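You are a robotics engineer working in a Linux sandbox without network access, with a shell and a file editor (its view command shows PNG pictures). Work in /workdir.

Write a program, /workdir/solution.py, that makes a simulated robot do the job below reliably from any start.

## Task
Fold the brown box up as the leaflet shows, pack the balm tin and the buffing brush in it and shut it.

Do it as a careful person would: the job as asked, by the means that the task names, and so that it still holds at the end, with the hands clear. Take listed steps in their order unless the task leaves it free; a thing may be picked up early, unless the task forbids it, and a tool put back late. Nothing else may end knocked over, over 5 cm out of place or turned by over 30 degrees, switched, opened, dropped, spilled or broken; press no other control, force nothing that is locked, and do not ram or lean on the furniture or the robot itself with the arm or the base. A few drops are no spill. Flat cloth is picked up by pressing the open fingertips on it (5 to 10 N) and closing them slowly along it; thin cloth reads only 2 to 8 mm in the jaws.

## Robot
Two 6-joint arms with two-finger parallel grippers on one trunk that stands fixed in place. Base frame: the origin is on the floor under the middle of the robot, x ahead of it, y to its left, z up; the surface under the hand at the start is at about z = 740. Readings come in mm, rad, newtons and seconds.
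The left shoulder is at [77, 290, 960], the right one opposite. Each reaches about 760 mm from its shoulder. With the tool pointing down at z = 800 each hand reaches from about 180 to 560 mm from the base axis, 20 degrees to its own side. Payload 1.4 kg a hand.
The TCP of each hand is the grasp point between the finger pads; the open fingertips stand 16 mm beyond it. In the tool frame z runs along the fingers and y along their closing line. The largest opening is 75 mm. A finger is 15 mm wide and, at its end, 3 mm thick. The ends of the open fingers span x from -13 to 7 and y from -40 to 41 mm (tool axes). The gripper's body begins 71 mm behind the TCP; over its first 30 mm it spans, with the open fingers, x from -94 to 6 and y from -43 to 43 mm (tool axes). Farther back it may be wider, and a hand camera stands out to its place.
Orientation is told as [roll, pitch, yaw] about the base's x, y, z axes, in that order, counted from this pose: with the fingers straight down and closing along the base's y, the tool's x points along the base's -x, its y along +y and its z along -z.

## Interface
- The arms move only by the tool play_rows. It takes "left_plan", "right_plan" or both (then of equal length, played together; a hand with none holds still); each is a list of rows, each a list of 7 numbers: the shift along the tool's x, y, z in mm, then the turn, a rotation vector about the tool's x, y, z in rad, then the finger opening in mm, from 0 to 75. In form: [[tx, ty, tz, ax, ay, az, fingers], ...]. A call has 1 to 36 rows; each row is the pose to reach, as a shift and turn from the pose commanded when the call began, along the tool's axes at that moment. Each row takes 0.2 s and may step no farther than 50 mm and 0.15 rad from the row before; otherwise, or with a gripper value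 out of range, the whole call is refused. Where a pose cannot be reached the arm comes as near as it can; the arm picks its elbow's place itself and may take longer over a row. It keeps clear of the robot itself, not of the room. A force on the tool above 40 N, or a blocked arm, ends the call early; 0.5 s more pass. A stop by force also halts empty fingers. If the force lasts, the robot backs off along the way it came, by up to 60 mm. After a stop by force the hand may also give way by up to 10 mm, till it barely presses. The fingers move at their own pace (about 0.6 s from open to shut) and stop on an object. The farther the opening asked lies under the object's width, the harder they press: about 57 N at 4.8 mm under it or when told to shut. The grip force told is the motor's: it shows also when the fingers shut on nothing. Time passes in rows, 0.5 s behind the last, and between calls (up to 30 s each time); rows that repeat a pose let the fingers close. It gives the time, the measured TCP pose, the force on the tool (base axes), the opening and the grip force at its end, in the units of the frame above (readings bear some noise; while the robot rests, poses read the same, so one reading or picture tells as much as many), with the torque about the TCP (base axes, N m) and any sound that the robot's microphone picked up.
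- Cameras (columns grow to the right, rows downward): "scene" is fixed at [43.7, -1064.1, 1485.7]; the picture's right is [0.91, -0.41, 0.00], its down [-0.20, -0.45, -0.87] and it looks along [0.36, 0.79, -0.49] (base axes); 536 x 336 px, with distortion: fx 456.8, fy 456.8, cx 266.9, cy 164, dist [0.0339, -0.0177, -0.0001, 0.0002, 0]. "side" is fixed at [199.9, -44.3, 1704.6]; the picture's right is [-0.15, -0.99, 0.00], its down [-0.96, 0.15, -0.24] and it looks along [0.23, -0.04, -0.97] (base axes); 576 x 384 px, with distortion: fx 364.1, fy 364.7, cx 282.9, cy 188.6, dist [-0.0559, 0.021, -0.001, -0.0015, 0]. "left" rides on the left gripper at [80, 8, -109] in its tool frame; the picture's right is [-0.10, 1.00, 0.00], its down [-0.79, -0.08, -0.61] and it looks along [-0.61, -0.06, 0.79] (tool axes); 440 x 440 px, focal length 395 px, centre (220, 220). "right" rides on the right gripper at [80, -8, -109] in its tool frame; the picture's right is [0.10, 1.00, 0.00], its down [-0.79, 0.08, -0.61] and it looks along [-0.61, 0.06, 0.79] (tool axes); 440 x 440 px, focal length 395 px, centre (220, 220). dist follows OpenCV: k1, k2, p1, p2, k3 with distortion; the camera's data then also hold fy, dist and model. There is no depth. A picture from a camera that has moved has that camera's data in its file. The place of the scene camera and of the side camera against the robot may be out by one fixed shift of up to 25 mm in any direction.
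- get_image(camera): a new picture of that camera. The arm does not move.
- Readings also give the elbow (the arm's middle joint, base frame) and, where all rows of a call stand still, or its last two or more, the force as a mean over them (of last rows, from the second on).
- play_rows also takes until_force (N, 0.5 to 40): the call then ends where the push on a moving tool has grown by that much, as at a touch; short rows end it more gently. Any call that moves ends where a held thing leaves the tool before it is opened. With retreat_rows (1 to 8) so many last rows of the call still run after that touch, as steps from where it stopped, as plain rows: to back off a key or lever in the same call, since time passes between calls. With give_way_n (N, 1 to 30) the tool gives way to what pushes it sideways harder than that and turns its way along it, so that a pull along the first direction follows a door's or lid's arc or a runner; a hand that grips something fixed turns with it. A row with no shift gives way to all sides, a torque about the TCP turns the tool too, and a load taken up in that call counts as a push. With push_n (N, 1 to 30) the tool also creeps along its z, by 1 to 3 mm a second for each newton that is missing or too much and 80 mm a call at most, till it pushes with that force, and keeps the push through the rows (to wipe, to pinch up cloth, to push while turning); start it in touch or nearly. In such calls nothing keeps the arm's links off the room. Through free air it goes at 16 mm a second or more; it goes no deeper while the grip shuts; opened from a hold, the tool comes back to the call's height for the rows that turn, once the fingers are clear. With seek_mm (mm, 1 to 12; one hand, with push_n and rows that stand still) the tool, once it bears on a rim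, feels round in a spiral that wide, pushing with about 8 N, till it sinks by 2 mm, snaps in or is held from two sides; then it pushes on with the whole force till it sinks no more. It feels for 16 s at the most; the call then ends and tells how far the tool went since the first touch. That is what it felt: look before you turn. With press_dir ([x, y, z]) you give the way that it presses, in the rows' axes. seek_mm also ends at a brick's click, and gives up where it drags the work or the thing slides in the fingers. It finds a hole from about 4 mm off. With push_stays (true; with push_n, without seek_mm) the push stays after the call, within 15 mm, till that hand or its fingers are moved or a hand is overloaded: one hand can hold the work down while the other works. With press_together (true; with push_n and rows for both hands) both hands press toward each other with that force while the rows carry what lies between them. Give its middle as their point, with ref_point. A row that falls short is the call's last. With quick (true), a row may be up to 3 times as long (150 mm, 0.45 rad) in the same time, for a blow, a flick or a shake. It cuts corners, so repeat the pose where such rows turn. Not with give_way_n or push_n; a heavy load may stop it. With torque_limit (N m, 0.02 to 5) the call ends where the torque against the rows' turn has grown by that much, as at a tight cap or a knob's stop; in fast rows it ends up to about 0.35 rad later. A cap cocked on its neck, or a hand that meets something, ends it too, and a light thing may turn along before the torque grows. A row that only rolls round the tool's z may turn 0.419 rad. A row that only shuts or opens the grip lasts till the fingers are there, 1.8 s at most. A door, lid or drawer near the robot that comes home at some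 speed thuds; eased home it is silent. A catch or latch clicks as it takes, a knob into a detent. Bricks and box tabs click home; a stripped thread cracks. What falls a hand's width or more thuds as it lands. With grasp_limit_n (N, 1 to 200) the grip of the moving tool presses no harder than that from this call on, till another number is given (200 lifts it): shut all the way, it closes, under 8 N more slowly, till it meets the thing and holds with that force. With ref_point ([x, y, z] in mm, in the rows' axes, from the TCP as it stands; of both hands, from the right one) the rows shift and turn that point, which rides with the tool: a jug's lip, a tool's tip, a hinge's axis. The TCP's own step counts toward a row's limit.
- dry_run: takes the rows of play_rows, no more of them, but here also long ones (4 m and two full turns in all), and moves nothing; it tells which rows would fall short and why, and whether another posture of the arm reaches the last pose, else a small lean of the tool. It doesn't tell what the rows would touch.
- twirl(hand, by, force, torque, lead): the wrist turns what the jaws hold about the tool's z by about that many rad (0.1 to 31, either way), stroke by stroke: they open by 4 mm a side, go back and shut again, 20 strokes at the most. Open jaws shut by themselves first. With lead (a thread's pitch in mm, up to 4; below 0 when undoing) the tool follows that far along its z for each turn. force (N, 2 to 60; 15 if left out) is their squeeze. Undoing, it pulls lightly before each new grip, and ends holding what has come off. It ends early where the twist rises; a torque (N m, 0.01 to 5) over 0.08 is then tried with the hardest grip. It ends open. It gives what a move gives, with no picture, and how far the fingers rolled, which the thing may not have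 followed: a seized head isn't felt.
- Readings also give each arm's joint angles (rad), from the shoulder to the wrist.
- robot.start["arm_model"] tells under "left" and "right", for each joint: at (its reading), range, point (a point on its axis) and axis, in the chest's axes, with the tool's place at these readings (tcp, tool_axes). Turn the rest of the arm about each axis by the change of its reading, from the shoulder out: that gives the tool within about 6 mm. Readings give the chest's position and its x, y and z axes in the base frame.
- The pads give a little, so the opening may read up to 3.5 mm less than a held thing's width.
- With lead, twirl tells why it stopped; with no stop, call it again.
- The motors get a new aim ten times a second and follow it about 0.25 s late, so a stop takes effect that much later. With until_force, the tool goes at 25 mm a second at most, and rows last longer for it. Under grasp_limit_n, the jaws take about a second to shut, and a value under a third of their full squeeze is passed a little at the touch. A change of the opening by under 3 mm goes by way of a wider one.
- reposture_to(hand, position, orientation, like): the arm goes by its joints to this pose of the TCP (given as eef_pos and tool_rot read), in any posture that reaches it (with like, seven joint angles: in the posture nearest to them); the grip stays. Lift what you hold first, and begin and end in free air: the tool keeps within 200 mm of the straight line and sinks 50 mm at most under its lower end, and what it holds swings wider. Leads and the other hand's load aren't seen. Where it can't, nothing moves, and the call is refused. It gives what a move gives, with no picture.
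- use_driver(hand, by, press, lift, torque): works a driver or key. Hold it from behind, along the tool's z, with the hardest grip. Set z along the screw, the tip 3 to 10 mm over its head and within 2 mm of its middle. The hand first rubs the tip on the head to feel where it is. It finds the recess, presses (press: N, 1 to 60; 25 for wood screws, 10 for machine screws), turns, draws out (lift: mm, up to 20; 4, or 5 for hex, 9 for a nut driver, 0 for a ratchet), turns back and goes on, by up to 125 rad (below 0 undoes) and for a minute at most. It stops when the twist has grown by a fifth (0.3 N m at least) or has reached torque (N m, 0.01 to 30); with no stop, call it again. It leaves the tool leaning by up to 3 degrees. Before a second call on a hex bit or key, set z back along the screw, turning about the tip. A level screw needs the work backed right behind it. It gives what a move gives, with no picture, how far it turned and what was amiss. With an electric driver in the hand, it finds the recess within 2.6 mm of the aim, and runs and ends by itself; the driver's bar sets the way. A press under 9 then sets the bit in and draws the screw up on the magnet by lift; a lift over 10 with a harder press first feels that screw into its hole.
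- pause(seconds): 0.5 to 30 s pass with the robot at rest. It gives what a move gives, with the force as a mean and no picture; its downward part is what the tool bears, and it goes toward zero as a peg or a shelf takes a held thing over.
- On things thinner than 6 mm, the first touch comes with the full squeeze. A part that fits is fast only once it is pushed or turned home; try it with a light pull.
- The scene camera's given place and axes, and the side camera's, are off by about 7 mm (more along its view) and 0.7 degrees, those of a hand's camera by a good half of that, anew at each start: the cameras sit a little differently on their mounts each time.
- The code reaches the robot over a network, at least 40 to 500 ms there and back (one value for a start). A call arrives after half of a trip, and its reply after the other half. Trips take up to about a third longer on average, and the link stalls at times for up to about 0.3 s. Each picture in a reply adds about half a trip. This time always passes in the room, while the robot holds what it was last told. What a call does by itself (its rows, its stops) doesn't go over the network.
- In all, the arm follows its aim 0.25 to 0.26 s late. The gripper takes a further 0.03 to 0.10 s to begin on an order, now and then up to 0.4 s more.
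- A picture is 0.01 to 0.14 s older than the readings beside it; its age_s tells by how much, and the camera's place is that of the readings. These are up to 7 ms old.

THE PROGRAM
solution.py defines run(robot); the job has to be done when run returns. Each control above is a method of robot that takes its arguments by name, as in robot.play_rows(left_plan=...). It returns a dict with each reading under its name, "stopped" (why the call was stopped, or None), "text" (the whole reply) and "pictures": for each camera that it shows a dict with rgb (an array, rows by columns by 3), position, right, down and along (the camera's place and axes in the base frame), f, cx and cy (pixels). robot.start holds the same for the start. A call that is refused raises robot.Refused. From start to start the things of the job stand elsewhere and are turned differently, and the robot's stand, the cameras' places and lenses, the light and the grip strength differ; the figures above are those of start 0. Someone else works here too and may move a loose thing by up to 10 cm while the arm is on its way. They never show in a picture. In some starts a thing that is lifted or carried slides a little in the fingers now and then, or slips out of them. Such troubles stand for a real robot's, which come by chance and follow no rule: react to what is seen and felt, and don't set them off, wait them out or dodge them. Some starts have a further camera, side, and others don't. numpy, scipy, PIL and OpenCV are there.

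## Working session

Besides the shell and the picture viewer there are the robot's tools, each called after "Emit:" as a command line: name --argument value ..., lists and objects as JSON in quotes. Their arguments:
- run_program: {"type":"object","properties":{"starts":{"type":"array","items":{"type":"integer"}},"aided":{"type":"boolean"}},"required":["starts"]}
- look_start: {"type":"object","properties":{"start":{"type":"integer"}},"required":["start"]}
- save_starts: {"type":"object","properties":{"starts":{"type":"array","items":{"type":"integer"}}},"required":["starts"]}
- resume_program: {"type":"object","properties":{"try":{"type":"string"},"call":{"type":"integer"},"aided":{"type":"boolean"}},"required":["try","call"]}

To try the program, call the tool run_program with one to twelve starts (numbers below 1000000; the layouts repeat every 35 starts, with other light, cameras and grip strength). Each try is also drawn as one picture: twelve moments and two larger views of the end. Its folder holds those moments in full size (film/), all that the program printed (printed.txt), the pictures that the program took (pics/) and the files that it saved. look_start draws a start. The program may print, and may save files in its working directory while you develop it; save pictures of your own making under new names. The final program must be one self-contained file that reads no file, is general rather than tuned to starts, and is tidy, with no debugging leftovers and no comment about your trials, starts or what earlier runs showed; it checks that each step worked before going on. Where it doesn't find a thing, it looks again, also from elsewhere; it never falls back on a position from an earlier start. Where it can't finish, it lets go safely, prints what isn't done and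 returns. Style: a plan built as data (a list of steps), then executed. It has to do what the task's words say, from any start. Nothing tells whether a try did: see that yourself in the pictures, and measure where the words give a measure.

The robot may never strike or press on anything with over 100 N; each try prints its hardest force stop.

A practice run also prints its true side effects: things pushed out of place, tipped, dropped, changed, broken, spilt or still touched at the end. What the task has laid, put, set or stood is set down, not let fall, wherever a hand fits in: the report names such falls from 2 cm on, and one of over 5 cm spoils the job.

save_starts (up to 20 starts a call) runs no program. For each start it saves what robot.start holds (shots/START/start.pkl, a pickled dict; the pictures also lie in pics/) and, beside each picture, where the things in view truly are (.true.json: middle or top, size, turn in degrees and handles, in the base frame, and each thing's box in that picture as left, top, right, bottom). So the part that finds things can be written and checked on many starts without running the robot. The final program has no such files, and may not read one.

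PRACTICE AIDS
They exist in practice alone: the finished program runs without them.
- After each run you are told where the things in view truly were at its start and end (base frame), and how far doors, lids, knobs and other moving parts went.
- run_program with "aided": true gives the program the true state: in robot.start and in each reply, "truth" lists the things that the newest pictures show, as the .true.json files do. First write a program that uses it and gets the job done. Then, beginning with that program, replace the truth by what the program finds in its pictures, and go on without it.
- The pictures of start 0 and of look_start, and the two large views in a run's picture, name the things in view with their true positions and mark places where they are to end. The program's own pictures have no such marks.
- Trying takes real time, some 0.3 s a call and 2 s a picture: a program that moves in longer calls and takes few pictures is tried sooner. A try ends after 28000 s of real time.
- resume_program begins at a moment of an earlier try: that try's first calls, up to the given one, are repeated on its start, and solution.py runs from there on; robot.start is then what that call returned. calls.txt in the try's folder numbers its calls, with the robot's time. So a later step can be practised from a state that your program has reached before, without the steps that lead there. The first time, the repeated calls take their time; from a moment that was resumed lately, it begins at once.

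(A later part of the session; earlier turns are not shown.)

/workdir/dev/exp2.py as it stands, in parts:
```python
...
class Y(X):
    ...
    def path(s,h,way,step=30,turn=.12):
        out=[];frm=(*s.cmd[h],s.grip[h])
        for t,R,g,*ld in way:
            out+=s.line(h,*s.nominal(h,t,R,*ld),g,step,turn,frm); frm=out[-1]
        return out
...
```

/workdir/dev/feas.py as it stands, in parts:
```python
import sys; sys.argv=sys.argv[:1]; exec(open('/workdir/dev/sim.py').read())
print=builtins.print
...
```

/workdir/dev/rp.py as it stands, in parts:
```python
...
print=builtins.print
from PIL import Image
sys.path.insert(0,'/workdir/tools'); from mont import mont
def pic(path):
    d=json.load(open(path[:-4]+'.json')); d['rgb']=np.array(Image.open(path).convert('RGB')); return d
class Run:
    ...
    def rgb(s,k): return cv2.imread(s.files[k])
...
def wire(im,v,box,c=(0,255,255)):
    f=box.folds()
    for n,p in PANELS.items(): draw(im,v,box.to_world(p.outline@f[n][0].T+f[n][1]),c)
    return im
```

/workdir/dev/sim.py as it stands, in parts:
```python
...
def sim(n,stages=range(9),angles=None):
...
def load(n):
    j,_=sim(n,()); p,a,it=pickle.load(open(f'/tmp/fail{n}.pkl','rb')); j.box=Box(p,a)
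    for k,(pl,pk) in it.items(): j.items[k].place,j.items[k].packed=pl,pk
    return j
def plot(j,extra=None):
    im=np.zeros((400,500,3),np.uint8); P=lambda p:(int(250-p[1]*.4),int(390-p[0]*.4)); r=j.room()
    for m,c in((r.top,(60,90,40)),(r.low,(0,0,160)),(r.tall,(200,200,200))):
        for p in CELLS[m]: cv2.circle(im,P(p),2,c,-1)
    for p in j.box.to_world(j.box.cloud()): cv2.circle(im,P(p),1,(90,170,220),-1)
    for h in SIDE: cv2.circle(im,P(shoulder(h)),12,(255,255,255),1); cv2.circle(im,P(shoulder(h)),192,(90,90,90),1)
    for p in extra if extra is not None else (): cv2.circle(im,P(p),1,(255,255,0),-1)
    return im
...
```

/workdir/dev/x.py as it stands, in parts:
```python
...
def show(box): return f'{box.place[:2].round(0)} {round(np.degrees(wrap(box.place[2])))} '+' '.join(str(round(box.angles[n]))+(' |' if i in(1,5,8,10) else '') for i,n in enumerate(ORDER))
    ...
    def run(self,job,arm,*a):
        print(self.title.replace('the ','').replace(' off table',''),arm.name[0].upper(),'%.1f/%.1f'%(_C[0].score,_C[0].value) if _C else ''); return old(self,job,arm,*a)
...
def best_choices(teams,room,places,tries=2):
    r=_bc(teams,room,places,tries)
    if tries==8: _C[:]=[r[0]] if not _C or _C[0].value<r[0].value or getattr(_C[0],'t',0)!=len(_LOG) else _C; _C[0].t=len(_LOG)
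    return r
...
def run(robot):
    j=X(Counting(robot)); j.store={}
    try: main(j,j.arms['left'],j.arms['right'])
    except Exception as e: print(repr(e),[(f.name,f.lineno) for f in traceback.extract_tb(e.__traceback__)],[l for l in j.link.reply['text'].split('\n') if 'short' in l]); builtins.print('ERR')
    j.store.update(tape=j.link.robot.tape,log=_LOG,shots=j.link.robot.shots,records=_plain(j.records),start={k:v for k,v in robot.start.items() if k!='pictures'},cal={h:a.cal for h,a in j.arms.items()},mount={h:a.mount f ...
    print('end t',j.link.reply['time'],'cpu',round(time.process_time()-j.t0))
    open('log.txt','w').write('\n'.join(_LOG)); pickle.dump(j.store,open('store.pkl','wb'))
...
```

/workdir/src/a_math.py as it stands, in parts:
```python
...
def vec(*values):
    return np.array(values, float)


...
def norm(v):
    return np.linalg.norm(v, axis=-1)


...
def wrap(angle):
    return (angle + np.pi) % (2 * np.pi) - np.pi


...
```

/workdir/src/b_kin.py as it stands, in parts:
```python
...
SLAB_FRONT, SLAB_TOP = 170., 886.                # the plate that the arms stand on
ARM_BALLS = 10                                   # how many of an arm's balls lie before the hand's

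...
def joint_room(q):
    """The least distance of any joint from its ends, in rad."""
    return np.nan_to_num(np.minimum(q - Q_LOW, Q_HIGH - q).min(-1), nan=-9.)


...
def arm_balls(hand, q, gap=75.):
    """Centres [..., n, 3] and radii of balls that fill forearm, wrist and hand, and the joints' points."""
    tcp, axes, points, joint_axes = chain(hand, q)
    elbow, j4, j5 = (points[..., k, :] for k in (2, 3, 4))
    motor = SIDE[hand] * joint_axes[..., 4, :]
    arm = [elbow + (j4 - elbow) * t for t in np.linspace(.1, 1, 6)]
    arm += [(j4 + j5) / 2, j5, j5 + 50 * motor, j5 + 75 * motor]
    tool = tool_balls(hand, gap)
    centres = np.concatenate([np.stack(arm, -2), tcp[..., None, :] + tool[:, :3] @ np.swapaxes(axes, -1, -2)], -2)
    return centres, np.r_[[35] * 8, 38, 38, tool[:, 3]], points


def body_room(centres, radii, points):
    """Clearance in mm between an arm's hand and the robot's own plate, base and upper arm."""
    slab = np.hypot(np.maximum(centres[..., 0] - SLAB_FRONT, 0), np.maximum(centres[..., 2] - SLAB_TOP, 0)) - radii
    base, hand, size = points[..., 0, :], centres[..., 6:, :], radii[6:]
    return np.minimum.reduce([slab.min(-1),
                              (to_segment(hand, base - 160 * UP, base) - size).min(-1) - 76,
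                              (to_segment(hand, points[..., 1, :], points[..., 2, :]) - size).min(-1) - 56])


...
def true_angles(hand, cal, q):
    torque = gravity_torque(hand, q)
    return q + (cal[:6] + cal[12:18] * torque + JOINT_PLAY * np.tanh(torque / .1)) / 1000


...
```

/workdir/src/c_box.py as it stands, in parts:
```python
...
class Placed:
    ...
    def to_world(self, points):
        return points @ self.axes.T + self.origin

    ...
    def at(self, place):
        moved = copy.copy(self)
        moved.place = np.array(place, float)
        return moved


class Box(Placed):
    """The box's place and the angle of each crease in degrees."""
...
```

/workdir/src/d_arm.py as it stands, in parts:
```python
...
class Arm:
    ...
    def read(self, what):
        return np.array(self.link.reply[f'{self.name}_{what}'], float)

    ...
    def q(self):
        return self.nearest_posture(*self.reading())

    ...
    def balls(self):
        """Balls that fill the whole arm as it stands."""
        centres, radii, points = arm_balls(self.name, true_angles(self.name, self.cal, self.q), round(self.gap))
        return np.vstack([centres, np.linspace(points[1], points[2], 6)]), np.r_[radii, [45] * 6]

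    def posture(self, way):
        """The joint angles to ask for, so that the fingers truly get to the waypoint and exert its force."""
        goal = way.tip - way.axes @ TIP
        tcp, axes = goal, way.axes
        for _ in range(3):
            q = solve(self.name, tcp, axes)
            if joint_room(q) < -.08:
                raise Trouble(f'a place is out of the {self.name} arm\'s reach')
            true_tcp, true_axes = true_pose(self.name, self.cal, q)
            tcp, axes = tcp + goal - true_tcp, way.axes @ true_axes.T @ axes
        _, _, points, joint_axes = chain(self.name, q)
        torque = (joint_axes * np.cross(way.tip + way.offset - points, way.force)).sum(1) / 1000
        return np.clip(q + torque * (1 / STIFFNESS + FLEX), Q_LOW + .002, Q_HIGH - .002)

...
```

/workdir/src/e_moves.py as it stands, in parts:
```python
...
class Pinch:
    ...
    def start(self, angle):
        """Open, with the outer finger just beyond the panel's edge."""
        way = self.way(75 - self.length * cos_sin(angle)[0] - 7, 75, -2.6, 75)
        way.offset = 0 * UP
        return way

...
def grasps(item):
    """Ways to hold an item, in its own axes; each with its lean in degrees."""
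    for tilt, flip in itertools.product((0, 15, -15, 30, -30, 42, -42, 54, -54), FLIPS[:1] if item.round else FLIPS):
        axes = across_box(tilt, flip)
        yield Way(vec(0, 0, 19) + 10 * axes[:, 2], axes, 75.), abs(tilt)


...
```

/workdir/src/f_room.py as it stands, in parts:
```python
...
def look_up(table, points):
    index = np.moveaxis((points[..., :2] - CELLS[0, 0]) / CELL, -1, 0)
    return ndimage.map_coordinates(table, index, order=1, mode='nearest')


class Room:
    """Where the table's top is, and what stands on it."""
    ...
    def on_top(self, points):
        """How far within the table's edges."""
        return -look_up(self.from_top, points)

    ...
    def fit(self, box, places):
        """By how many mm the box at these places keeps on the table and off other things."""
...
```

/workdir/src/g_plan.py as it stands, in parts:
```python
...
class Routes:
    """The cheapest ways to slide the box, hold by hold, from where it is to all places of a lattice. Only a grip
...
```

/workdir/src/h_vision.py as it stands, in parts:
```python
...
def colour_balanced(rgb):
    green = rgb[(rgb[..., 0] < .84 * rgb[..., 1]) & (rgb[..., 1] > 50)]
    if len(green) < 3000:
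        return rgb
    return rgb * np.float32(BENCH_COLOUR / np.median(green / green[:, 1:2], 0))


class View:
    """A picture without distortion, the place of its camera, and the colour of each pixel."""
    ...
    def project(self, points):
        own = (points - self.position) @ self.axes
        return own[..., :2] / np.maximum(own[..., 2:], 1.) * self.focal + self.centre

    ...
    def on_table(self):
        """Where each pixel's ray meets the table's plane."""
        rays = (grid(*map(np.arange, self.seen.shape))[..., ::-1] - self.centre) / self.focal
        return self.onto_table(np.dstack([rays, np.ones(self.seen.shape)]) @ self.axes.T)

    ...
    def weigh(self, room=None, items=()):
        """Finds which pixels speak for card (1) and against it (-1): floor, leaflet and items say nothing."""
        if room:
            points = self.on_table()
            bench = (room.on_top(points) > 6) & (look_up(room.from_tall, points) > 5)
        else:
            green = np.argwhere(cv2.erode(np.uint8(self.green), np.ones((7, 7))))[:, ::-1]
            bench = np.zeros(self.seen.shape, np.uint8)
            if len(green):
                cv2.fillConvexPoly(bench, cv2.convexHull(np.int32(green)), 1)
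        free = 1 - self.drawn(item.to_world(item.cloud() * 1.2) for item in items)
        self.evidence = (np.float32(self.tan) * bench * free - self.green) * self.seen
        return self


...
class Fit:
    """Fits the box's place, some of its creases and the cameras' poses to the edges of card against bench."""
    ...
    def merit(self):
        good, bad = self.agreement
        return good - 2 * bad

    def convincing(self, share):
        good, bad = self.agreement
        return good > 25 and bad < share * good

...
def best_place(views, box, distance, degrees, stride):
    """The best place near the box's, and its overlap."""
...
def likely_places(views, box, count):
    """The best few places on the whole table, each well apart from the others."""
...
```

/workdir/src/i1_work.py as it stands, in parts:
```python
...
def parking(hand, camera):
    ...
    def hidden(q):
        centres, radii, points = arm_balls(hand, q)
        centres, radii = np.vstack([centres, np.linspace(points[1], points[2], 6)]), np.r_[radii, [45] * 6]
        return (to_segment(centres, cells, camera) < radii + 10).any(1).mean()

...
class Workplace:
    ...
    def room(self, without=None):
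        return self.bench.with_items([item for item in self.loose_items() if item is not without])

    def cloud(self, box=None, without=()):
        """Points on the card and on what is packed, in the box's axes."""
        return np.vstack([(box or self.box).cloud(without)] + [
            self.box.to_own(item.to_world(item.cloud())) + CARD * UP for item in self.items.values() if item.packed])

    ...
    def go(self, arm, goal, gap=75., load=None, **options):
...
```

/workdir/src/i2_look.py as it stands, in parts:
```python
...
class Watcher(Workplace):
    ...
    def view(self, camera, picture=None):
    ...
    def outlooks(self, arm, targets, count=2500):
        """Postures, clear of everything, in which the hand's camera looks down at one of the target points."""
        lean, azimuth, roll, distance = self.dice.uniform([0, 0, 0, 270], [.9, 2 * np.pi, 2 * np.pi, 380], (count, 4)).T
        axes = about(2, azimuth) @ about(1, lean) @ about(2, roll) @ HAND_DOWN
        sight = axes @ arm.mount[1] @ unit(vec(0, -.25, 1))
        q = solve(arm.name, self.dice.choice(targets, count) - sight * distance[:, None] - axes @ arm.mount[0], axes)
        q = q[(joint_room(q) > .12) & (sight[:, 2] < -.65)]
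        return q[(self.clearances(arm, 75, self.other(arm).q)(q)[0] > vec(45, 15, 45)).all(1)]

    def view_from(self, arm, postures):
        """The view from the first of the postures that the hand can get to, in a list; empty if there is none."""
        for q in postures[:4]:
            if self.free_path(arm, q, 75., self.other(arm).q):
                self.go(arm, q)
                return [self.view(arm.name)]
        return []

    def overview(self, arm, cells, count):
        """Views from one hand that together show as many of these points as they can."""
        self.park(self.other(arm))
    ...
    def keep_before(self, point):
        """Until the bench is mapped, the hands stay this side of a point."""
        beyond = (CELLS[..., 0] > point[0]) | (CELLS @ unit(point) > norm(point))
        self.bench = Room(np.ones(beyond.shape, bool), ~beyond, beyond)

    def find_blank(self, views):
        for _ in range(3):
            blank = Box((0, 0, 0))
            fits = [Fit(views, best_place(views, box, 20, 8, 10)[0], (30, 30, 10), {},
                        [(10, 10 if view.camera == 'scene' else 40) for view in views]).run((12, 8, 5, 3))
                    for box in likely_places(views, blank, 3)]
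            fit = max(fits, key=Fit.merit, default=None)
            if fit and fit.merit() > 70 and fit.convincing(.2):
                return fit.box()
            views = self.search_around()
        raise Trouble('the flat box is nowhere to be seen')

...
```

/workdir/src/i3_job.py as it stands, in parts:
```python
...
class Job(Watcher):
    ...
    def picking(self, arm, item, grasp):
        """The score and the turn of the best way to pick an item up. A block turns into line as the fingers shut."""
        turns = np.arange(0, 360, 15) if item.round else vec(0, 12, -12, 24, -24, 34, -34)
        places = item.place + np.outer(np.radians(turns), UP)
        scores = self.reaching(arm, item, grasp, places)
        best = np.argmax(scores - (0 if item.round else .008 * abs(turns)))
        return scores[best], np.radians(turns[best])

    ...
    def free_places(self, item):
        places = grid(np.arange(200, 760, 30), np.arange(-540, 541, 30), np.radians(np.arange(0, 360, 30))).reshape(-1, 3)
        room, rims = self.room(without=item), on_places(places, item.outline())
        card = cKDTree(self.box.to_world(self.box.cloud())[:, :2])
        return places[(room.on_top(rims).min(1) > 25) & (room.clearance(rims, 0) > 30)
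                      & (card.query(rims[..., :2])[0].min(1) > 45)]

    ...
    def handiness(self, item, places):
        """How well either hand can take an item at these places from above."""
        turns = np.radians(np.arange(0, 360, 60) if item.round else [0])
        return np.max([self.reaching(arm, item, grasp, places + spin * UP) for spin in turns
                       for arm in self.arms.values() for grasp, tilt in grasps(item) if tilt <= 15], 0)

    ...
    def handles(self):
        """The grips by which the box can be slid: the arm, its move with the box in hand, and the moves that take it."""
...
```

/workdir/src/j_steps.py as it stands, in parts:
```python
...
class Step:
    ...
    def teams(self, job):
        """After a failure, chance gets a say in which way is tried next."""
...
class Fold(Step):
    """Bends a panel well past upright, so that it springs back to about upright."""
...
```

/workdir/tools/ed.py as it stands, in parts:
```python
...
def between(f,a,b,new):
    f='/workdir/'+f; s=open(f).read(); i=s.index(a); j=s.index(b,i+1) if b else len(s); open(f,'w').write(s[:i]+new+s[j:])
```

View /tmp/p.png

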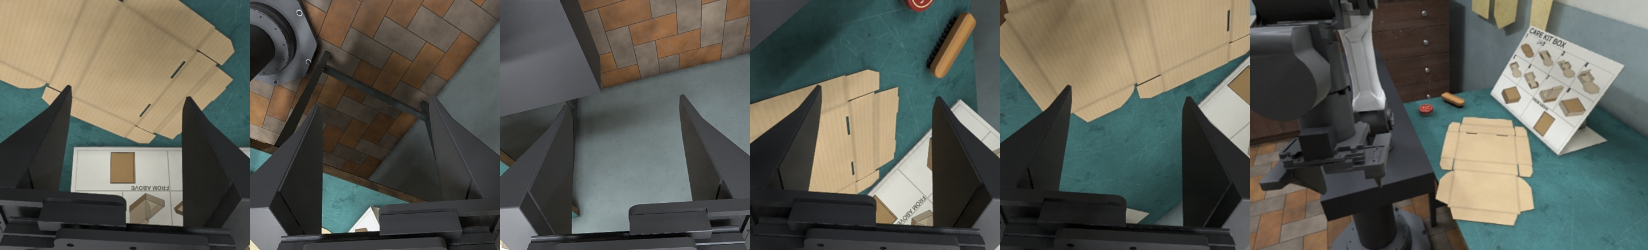

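```bash
cd /workdir; export OMP_NUM_THREADS=1 OPENBLAS_NUM_THREADS=1; cat > /tmp/e3.py <<'EOF'
import sys; sys.path.insert(0,'/workdir/tools'); from ed import *
sub('src/b_kin.py',"ARM_BALLS = 10  ","ARM_BALLS = 15  ")
sub('src/b_kin.py','that fill forearm, wrist and hand, and','that fill an arm and its hand, and')
sub('src/b_kin.py',"    elbow, j4, j5 = (points[..., k, :] for k in (2, 3, 4))","    j2, elbow, j4, j5 = (points[..., k, :] for k in (1, 2, 3, 4))")
sub('src/b_kin.py',"    arm = [elbow + (j4 - elbow) * t for t in np.linspace(.1, 1, 6)]\n","    arm = [j2 + (elbow - j2) * t for t in np.linspace(.25, 1, 5)]\n    arm += [elbow + (j4 - elbow) * t for t in np.linspace(.1, 1, 6)]\n")
sub('src/b_kin.py',"np.r_[[35] * 8, 38, 38,","np.r_[[43] * 5, [35] * 8, 38, 38,")
sub('src/b_kin.py',"centres[..., 6:, :], radii[6:]","centres[..., ARM_BALLS - 4:, :], radii[ARM_BALLS - 4:]")
between('src/d_arm.py',"        centres, radii, points = arm_balls(self.name, true_angles","    def posture(self","        return arm_balls(self.name, true_angles(self.name, self.cal, self.q), round(self.gap))[:2]\n\n")
sub('src/i1_work.py',"""        centres, radii, points = arm_balls(hand, q)
        centres, radii = np.vstack([centres, np.linspace(points[1], points[2], 6)]), np.r_[radii, [45] * 6]
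""","        centres, radii, _ = arm_balls(hand, q)\n")
sub('src/i2_look.py',"q = q[(joint_room(q) > .12) & (sight[:, 2] < -.65)]","q = q[(joint_room(q) > .12) & (q[:, 0] < 1.3) & (q[:, 2] > .8) & (sight[:, 2] < -.65)]")
sub('src/i2_look.py',"""                self.go(arm, q)
                return [self.view(arm.name)]
""","""                try:
                    self.go(arm, q)
                    return [self.view(arm.name)]
                except Trouble as trouble:
                    print(f'On the way to an outlook, {trouble}.')
""")
EOF
python3 /tmp/e3.py; cat > /tmp/t5.py <<'EOF'
exec(open('/workdir/dev/rp.py').read())
for n in (53,100,102,74,85,64,60,68,38,40,42,43):
    v=View('scene',p:=pic(f'runs/087_start{n}/pics/000_scene.png')); S=pickle.load(open(f'runs/087_start{n}/store.pkl','rb')); t=[t for t in S['start']['truth'] if t['name']=='brown box'][0]
    b=Box((*t['centre'][:2],np.radians(t['yaw']))); px=v.project(b.to_world(b.cloud()*.8)); rgb=colour_balanced(np.float32(p['rgb']))
    c=np.array([v.at(rgb[...,k],px) for k in range(3)]).T; print(n,np.median(c,0),'r/b',np.percentile(c[:,0]/c[:,2],[30,50,90]),'r/g',np.median(c[:,0]/c[:,1]).round(2),'tan',v.at(v.tan,px).mean().round(2),'raw',np.median([v.at(p['rgb'][...,k],px) for k in range(3)],1))
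v=View('scene',p:=pic(f'runs/087_start53/pics/000_scene.png')); rgb=colour_balanced(np.float32(p['rgb']))
print('leaflet',rgb[100:150,400:460].reshape(-1,3)[np.argsort(-rgb[100:150,400:460].sum(-1).ravel())[:1000]].mean(0))
EOF
python3 /tmp/t5.py
```

```text
53 [228.1  181.89 134.63] r/b [1.68 1.7  1.74] r/g 1.25 tan 1.0 raw [205.85 181.89 145.61]
100 [187.44 152.87 111.82] r/b [1.65 1.67 1.73] r/g 1.22 tan 0.98 raw [188.2  152.87 114.  ]
102 [170.8  136.54  98.09] r/b [1.73 1.74 1.79] r/g 1.25 tan 0.96 raw [164.47 136.54  99.  ]
74 [175.93 145.81 105.02] r/b [1.66 1.67 1.73] r/g 1.21 tan 0.94 raw [170.98 145.81 109.57]
85 [226.38 186.03 138.44] r/b [1.63 1.64 1.67] r/g 1.22 tan 1.0 raw [225.25 186.03 135.  ]
64 [210.13 170.25 125.83] r/b [1.66 1.67 1.71] r/g 1.23 tan 1.0 raw [206.93 170.25 128.9 ]
60 [207.72 167.18 121.53] r/b [1.7  1.71 1.73] r/g 1.24 tan 0.97 raw [186.02 167.18 126.67]
68 [165.72 136.62  98.11] r/b [1.68 1.7  1.75] r/g 1.22 tan 1.0 raw [170.79 136.62  93.93]
38 [186.34 150.97 108.74] r/b [1.7  1.72 1.76] r/g 1.24 tan 0.99 raw [173.83 150.97 114.05]
40 [178.27 149.17 108.32] r/b [1.63 1.65 1.71] r/g 1.2 tan 1.0 raw [183.1  149.17 101.1 ]
42 [196.21 159.46 115.9 ] r/b [1.68 1.7  1.72] r/g 1.23 tan 0.95 raw [179.61 159.46 118.5 ]
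43 [172.61 145.99 105.62] r/b [1.63 1.64 1.68] r/g 1.19 tan 1.0 raw [176.65 145.99 108.73]
leaflet [206.57 185.83 164.85]
```

```bash
cd /workdir; export OMP_NUM_THREADS=1 OPENBLAS_NUM_THREADS=1; cat > /tmp/t5.py <<'EOF'
exec(open('/workdir/dev/rp.py').read())
R=Run('087_start53'); j=R.j; j.keep_before(vec(520,1)); ims=[]
for views in ([j.view('scene',j.first_picture)],[R.view(k) for k in range(5)]):
    for box in likely_places(views,Box((0,0,0)),3):
        f=Fit(views, best_place(views, box, 20, 8, 10)[0], (30, 30, 10), {},[(10, 10 if v.camera == 'scene' else 40) for v in views]).run((12, 8, 5, 3))
        print(show(box)[:18],show(f.box())[:18],f.agreement)
    v=views[-1]; im=np.uint8(np.dstack([v.evidence*100+120]*3)); ims.append(wire(im,v,Box((383,-266,np.radians(152))),(0,0,255)))
cv2.imwrite('/tmp/p.png',np.hstack(ims))
EOF
python3 /tmp/t5.py
```

```text
[ 340. -360.] -40  [ 330. -359.] -31  (np.int64(101), np.int64(78))
[ 360. -300.] 144  [ 377. -293.] 140  (np.int64(61), np.int64(164))
[ 260. -380.] -48  [ 293. -376.] -40  (np.int64(51), np.int64(168))
[ 360. -300.] 144  [ 385. -256.] 153  (np.int64(418), np.int64(17))
[ 340. -340.] -32  [ 323. -360.] -31  (np.int64(209), np.int64(142))
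[ 260. -380.] -48  [ 277. -375.] -35  (np.int64(145), np.int64(251))
```

View /tmp/p.png

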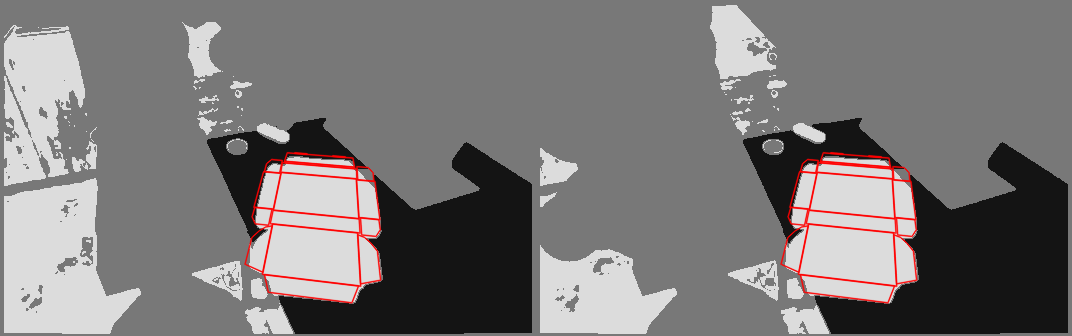

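```bash
cd /workdir; export OMP_NUM_THREADS=1 OPENBLAS_NUM_THREADS=1; cat > /tmp/e3.py <<'EOF'
import sys; sys.path.insert(0,'/workdir/tools'); from ed import *
between('src/h_vision.py',"        if room:\n            points","        free = 1 -","""        points = self.on_table()
        if room:
            bench = (room.on_top(points) > 6) & (look_up(room.from_tall, points) > 5)
        else:
            ahead = (points[..., 0] > SLAB_FRONT) & (norm(points[..., :2]) < 1200)
            green = np.argwhere(cv2.erode(np.uint8(self.green & ahead), np.ones((7, 7))))[:, ::-1]
            bench = np.zeros(self.seen.shape, np.uint8)
            if len(green):
                cv2.fillConvexPoly(bench, cv2.convexHull(np.int32(green)), 1)
""")
sub('src/i2_look.py',"for view in views]).run((12, 8, 5, 3))\n                    for box in likely_places(views, blank, 3)]","for view in views]).run((20, 12, 8, 5, 3))\n                    for box in likely_places(views, blank, 4)]")
EOF
python3 /tmp/e3.py; cat > /tmp/t5.py <<'EOF'
exec(open('/workdir/dev/rp.py').read())
LAY=pickle.load(open('/workdir/dev/layouts.pkl','rb'))
class Rb:
    Refused=Exception
    def __init__(s,st): s.start=st
starts=[(n,pickle.load(open(f'shots/{n}/start.pkl','rb'))) for n in range(35)]+[(int(d.split('start')[1]),Run(d[5:]).start) for d in sorted(glob.glob('runs/08[67]*'))]
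for n,st in starts[int(sys.argv[1])::2]:
    j=Job(Rb(st)); j.keep_before(vec(520,1)); views=[j.view('scene',j.first_picture)]; c,yaw=LAY[n%35][2:4]
    fits=[Fit(views, best_place(views, box, 20, 8, 10)[0], (30, 30, 10), {},[(10, 10)]).run((20,12, 8, 5, 3)) for box in likely_places(views,Box((0,0,0)),4)]
    f=max(fits,key=Fit.merit); e=norm(f.box().place[:2]-c[:2]); a=np.degrees(wrap(f.box().place[2]-np.radians(yaw)))
    good=f.merit()>70 and f.convincing(.2)
    if not good or e>45 or abs(a)>4 or f.merit()<120: print(n,good,f.agreement,round(e),round(a),[int(g.merit()) for g in fits])
EOF
(python3 /tmp/t5.py 0 > /tmp/o1 2>&1 &  python3 /tmp/t5.py 1 >/tmp/o2 2>&1; wait); cat /tmp/o1 /tmp/o2
```

```text
(no output)
```

```bash
cd /workdir; export OMP_NUM_THREADS=1 OPENBLAS_NUM_THREADS=1; python3 - <<'EOF'
s=open('/workdir/dev/sim.py').read()
s=s.replace("def plot(","""def fromrun(run,k=-1):
    n=int(run.split('start')[1]); j,_=sim(n%35,()); T=pickle.load(open(f'/workdir/runs/{run}/store.pkl','rb')); r=[r for r in T['records'] if r['kind']=='look' and (k<0 or r['call']<k)][-1]
    j.bench=Room(*T['room']); j.box=Box(*r['got'][1:]); j.link.clicks=r['after'][4]
    for h,a in j.arms.items(): a.cal=T['cal'][h]
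    for nm,(_,p,pk) in r['after'][2].items(): j.items[nm].place,j.items[nm].packed=p,pk
    return j
def plot(""")
open('/workdir/dev/sim.py','w').write(s)
EOF
cat > /tmp/t2.py <<'EOF'
import sys; sys.argv=['x']; exec(open('/workdir/dev/sim.py').read().split("if __name__")[0]); print=builtins.print
j=fromrun('087_start85'); it=j.items['brush']; print(it.place,j.handiness(it,it.place[None]),[(a.name,t,round(j.picking(a,it,g)[0],2)) for a in j.arms.values() for g,t in grasps(it) if j.picking(a,it,g)[0]>-.5],len(j.free_places(it)))
ims=[plot(j,j.free_places(it))]
for run in ('087_start60','087_start38'):
    j=fromrun(run); room=j.room(); H=list(j.handles()); r=Routes(room,j.box,H); ok=np.isfinite(r.costs); print(run,show(j.box),ok.sum(),len(ok),'fit',room.fit(j.box,j.box.place[None]),len(H)); ims.append(plot(j,r.places[ok]))
    for top in (156,150):
        step=Fold('right wing',top,84); T=step.teams(j); print(top,[t.usable and [(m.how.slope,round(m.how.depth)) for m in t.work.moves][:6] for t in T])
        C=best_choices(T,room,r.places[ok]); s=np.array([c.score for c in C]); print('  ',(s>.3).sum())
cv2.imwrite('/tmp/p.png',np.hstack(ims))
EOF
python3 /tmp/t2.py; tools/log.sh 087_start38 1250 | cut -c1-700
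```

```text
[717.5   67.5    2.67] [-37.54] [('left', 54, np.float64(-0.23))] 878
087_start60 [ 618. -295.] 97 89 89 | 88 88 90 93 | 87 85 95 | 0 0 | 29 93 2 4866 4866 fit [34.35] 36
156 [False, False]
   0
150 [[(35, 16), (46, 16), (57, 16), (35, 16), (46, 16), (57, 16)], [(35, 16), (46, 16), (57, 16), (35, 16), (46, 16), (57, 16)]]
   1375
087_start38 [ 573. -343.] 90 91 89 | 86 88 95 94 | 88 85 95 | 0 0 | 29 93 1 3341 3341 fit [19.83] 36
156 [False, False]
   0
150 [[(35, 16), (46, 16), (57, 16), (35, 16), (46, 16), (57, 16)], [(35, 16), (46, 16), (57, 16), (35, 16), (46, 16), (57, 16)]]
   884
== 087_start38
44 lw24 ck2  !d[-2  2]-0; slide RLside to [410 -219] 178 c457 @414,-213,178 ck2; lift Rwing R 1.0/1.0 c473 @398,-212,177 rw10 ck2; lift Rwing R 0.6/0.5 c489 rw19 ck2  !d[-2  2]+0; slide RLside to [571 -363] 86  glance #44 d[0 2]+0 c502 @574,-357,88 ls86 ck2; fold Lwing R 1.0/0.7 W:fingers missed Lwing. c514 @573,-339,88 ck2  ! brush [-6. -8.]; fold Lwing R 1.0/0.6 W:fingers missed Lwing. c526 ck2; fold Rwing R 1.0/0.5 W:fingers missed Rwing. c537 rw15 ck2  !d[ 1 -3]+1; lift Rwing R 1.0/0.8 c553 rw28 ck2  !d[-3 -1]+0; fold Lwing R 1.0/0.8 c568 lw92 ck2; set tin R[445 135] to [320 -510] c585 ls89 ck2  !d[-2 -2]+0; set brush L[565 170] to [620 210] W:fingers missed brush. c597 ck2  ! brush [82.
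```

View /tmp/p.png

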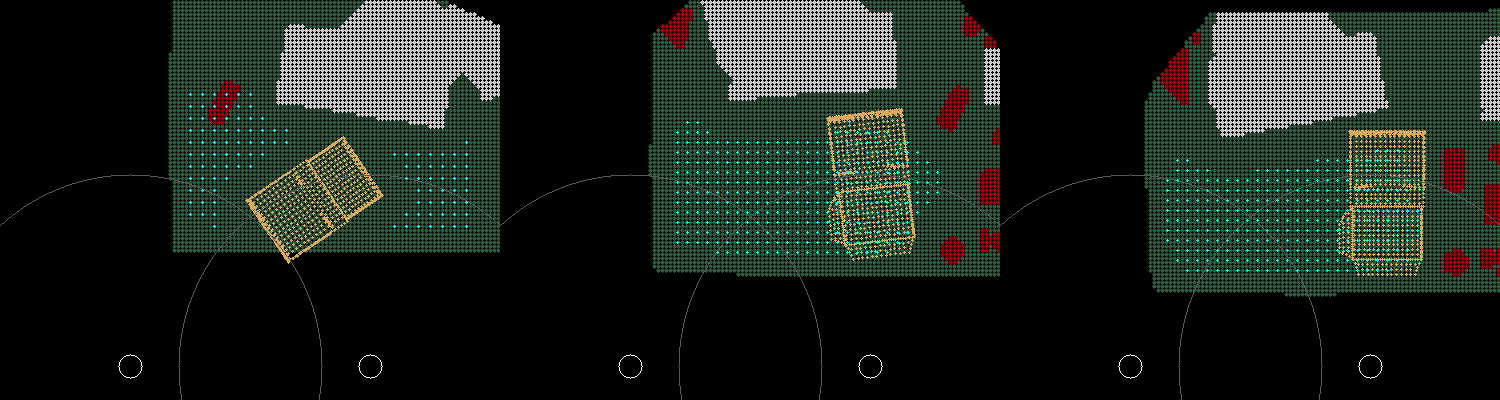

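```bash
cd /workdir; cat > tools/tr.py <<'EOF'
"""troubles and repeated steps of a run"""
import sys,glob,re,collections
for d in sorted(glob.glob(f'/workdir/runs/{sys.argv[1]}*')):
    try: L=open(d+'/log.txt').read().split('\n')
    except OSError: continue
    c='0'; out=[]; steps=collections.Counter()
    for l in L:
        m=re.match(r' (?:#\d+ )?c(\d+)',l)
        if m: c=m[1]
        m=re.match(r'(lift|fold|roll|press|raise|pack|shut|slide|set) ?([a-z ]*)',l)
        if m: steps[m[1]+(' '+''.join(w[0] for w in m[2].split()) if m[1] in('lift','fold','pack') else '')]+=1
        if l.startswith(('While','On the','Trouble')) or 'Error' in l:
            l=re.sub(r'While about to (\w+) the (.*?)( off the table| over| home)?: ',lambda m:m[1]+' '+''.join(w[0] for w in m[2].split())+':',l)
            l=re.sub(r'the (\w)\w+ arm stopped \(',lambda m:m[1].upper()+' ',l); l=re.sub(r'\w+ hand out of reach.*?\(row \d+: the arm |the |row \d+ at ','',l); out.append(f'c{c} '+l[:70].rstrip('.'))
    print(d.split('start')[1],'|',' '.join(f'{k}×{v}' for k,v in steps.items() if v>1),'|','; '.join(out))
EOF
python3 tools/tr.py 087_start[46]; python3 tools/tr.py 087_start100; export OMP_NUM_THREADS=1; python3 dev/tape.py 087_start38 503 513 lw | tail -7;  python3 dev/tape.py 087_start60 562 571 rw | tail -7; python3 - <<'EOF'
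import pickle,numpy as np
L=pickle.load(open('/workdir/dev/layouts.pkl','rb'))
r=lambda p:round(min(np.hypot(p[0]-60,p[1]-s) for s in(300,-300)))
print(sorted((r(v[5]),k,round(v[6])) for k,v in L.items())[-8:],sorted((r(v[4]),k) for k,v in L.items())[-4:])
EOF
```

```text
40 | lift rs×7 lift ls×2 slide×9 lift rw×10 lift f×2 | c0 lift rs:R row 1  at 40 N; c69 lift rs:R row 1  at 40 N; c83 lift rs:R row 1  at 40 N; c111 lift rs:R row 1  at 40 N; c124 lift rs:R row 1  at 40 N; c419 lift rw:R row 1  at 40 N; c433 lift rw:R row 1  at 40 N; c447 lift rw:R row 1  at 40 N; c461 lift rw:R row 1  at 40 N; c475 lift rw:R row 1  at 40 N; c488 lift rw:R row 1  at 40 N; c514 lift rw:R row 1  at 40 N; c541 lift rw:R row 1  at 40 N; c553 lift rw:R row 20  at 41 N; c568 lift rw:R row 1  at 46 N; c628 lift f:R row 1  at 40 N
42 | lift ls×2 lift rs×4 slide×10 roll×3 lift rw×2 lift f×2 | c88 lift rs:R row 15  at 42 N; c104 lift rs:R row 16  at 42 N; c120 lift rs:R row 16  at 41 N; c339 roll fw:hands would be in each other's way; c343 roll fw:hands would be in each other's way; c447 fold rw:an item has moved
43 | fold ls×2 slide×8 roll×2 lift lw×2 set×2 lift f×4 raise×2 | c87 fold ls:fingers missed left side; c487 lift f:an item has moved; c495 lift f:an item has moved; c564 raise latbw:an item has moved; c604 pack t:brush does not get down
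60 | lift rs×2 lift ls×5 slide×5 lift iw×2 roll×3 lift lw×3 lift rw×2 fold rw×2 set×3 | c87 lift ls:R row 21  at 40 N; c393 roll fw:R row 2  at 40 N; c517 lift lw:R row 1  at 45 N; c561 fold rw:fingers missed right wing; c572 fold rw:fingers missed right wing; c653 Trouble('there is no place on table from which to fold right wing') [(
64 | lift ls×3 lift rs×2 slide×15 lift iw×8 roll×2 lift f×2 | c0 lift ls:R row 21  at 40 N; c500 roll fw:fingers did not get down beside wall; c500 While letting go, L row 1  at 46 N; c679 lift f:R row 17  at 41 N; c693 lift f:R row 16  at 40 N
68 | lift ls×2 lift rs×9 set×2 slide×8 lift iw×3 roll×7 press×7 | c84 lift rs:R row 1  at 40 N; c96 lift rs:R row 1  at 40 N; c126 lift rs:R row 1  at 40 N; c138 lift rs:R row 1  at 40 N; c217 lift rs:R row 1  at 40 N; c246 lift rs:R row 1  at 40 N; c497 roll fw:L would meet other arm; short by 4.0 mm and 0.0 rad)); c497 While letting go, L would meet other arm; short by 12.0 mm and 0.0 rad; c530 roll fw:L would meet other arm; short by 24.0 mm and 0.017 rad)); c530 While letting go, L would meet other arm; short by 14.0 mm and 0.0 rad; c641 roll fw:L would meet other arm; short by 21.0 mm and 0.017 rad)); c641 While letting go, L would meet other arm; short by 20.0 mm and 0.0 rad; c675 roll fw:L would meet other arm; short by 28.0 mm and 0.035 rad)); c675 While letting go, L would meet other arm; short by 6.0 mm and 0.0 rad); c722 roll fw:L would meet other arm; short by 33.0 mm and 0.035 rad)); c722 While letting go, L would meet other arm; short by 6.0 mm and 0.0 rad); c754 roll fw:L would meet other arm; short by 5.0 mm and 0.035 rad)); c754 While letting go, L would meet other arm; short by 3.0 mm and 0.0 rad); c800 roll fw:L would meet other arm; short by 36.0 mm and 0.035 rad)); c800 While letting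 go, L would meet other arm; short by 15.0 mm and 0.0 rad; c845 Trouble('it did not manage to roll front wall over') [('run', 2792), (
100 | lift rs×2 lift ls×4 set×3 slide×10 lift iw×3 lift lw×2 fold lw×2 lift f×2 | c87 lift ls:R row 1  at 40 N; c101 lift ls:R row 1  at 40 N; c131 lift ls:fingers missed tin; c554 fold lw:fingers missed left wing
506 R close_ -118,192,27 F0,0,2 g29 lag-1,-3,1 a26   
507 R track -112,191,21 F-1,0,2 g29 lag2,-3,0 a26   
508 R track -109,191,15 F1,1,2 g29 lag2,-3,2 a26   
509 R close_ -111,188,20 F-4,-3,-1 g6 lag4,-2,-2 a37 box15,3,0 tilt1  
While about to fold the left wing: the fingers missed the left wing.
510 R grip -111,188,19 F-3,-2,-2 g35 lag4,-1,-2 a27   
511 R rise -112,187,88 F0,0,-3 g35 lag-1,-2,-1 a27   
565 R close_ 115,185,27 F4,-4,-3 g27 lag-5,2,3 a20   
566 R track 115,177,21 F5,-5,-3 g27 lag0,-4,1 a20   
567 R track 109,180,14 F4,-5,-2 g27 lag0,-3,-1 a20   
568 R close_ 114,173,21 F-1,4,-1 g0 lag1,-5,1 a20 box-5,-2,2   
While about to fold the right wing: the fingers missed the right wing.
569 R rise 115,172,87 F1,-2,-2 g0 lag1,-1,-4 a20   
[(591, 33, -168), (592, 25, -174), (609, 2, -140), (619, 10, -39), (623, 20, 7), (627, 0, 19), (635, 14, 13), (695, 15, -27)] [(545, 28), (570, 11), (611, 16), (661, 13)]
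```

```bash
cd /workdir; ls; wc -l src/*.py; cat tools/mk.sh; cat tools/ed.py
```

```text
dev
old
pics
runs
shots
solution.py
src
start0
tools
v
    94 src/a_math.py
   156 src/b_kin.py
   184 src/c_box.py
   228 src/d_arm.py
   238 src/e_moves.py
    59 src/f_room.py
   193 src/g_plan.py
   450 src/h_vision.py
   159 src/i1_work.py
   239 src/i2_look.py
   313 src/i3_job.py
   361 src/j_steps.py
    12 src/k_run.py
  2686 total
#!/bin/bash
cd /workdir; cat src/*.py dev/x.py dev/resume.py dev/$1.py > solution.py; python3 -c "import ast;ast.parse(open('solution.py').read())"
def sub(f,a,b,cnt=1):
    f='/workdir/'+f; s=open(f).read(); assert a in s,(f,a); open(f,'w').write(s.replace(a,b,cnt))
def between(f,a,b,new):
    f='/workdir/'+f; s=open(f).read(); i=s.index(a); j=s.index(b,i+1) if b else len(s); open(f,'w').write(s[:i]+new+s[j:])
```

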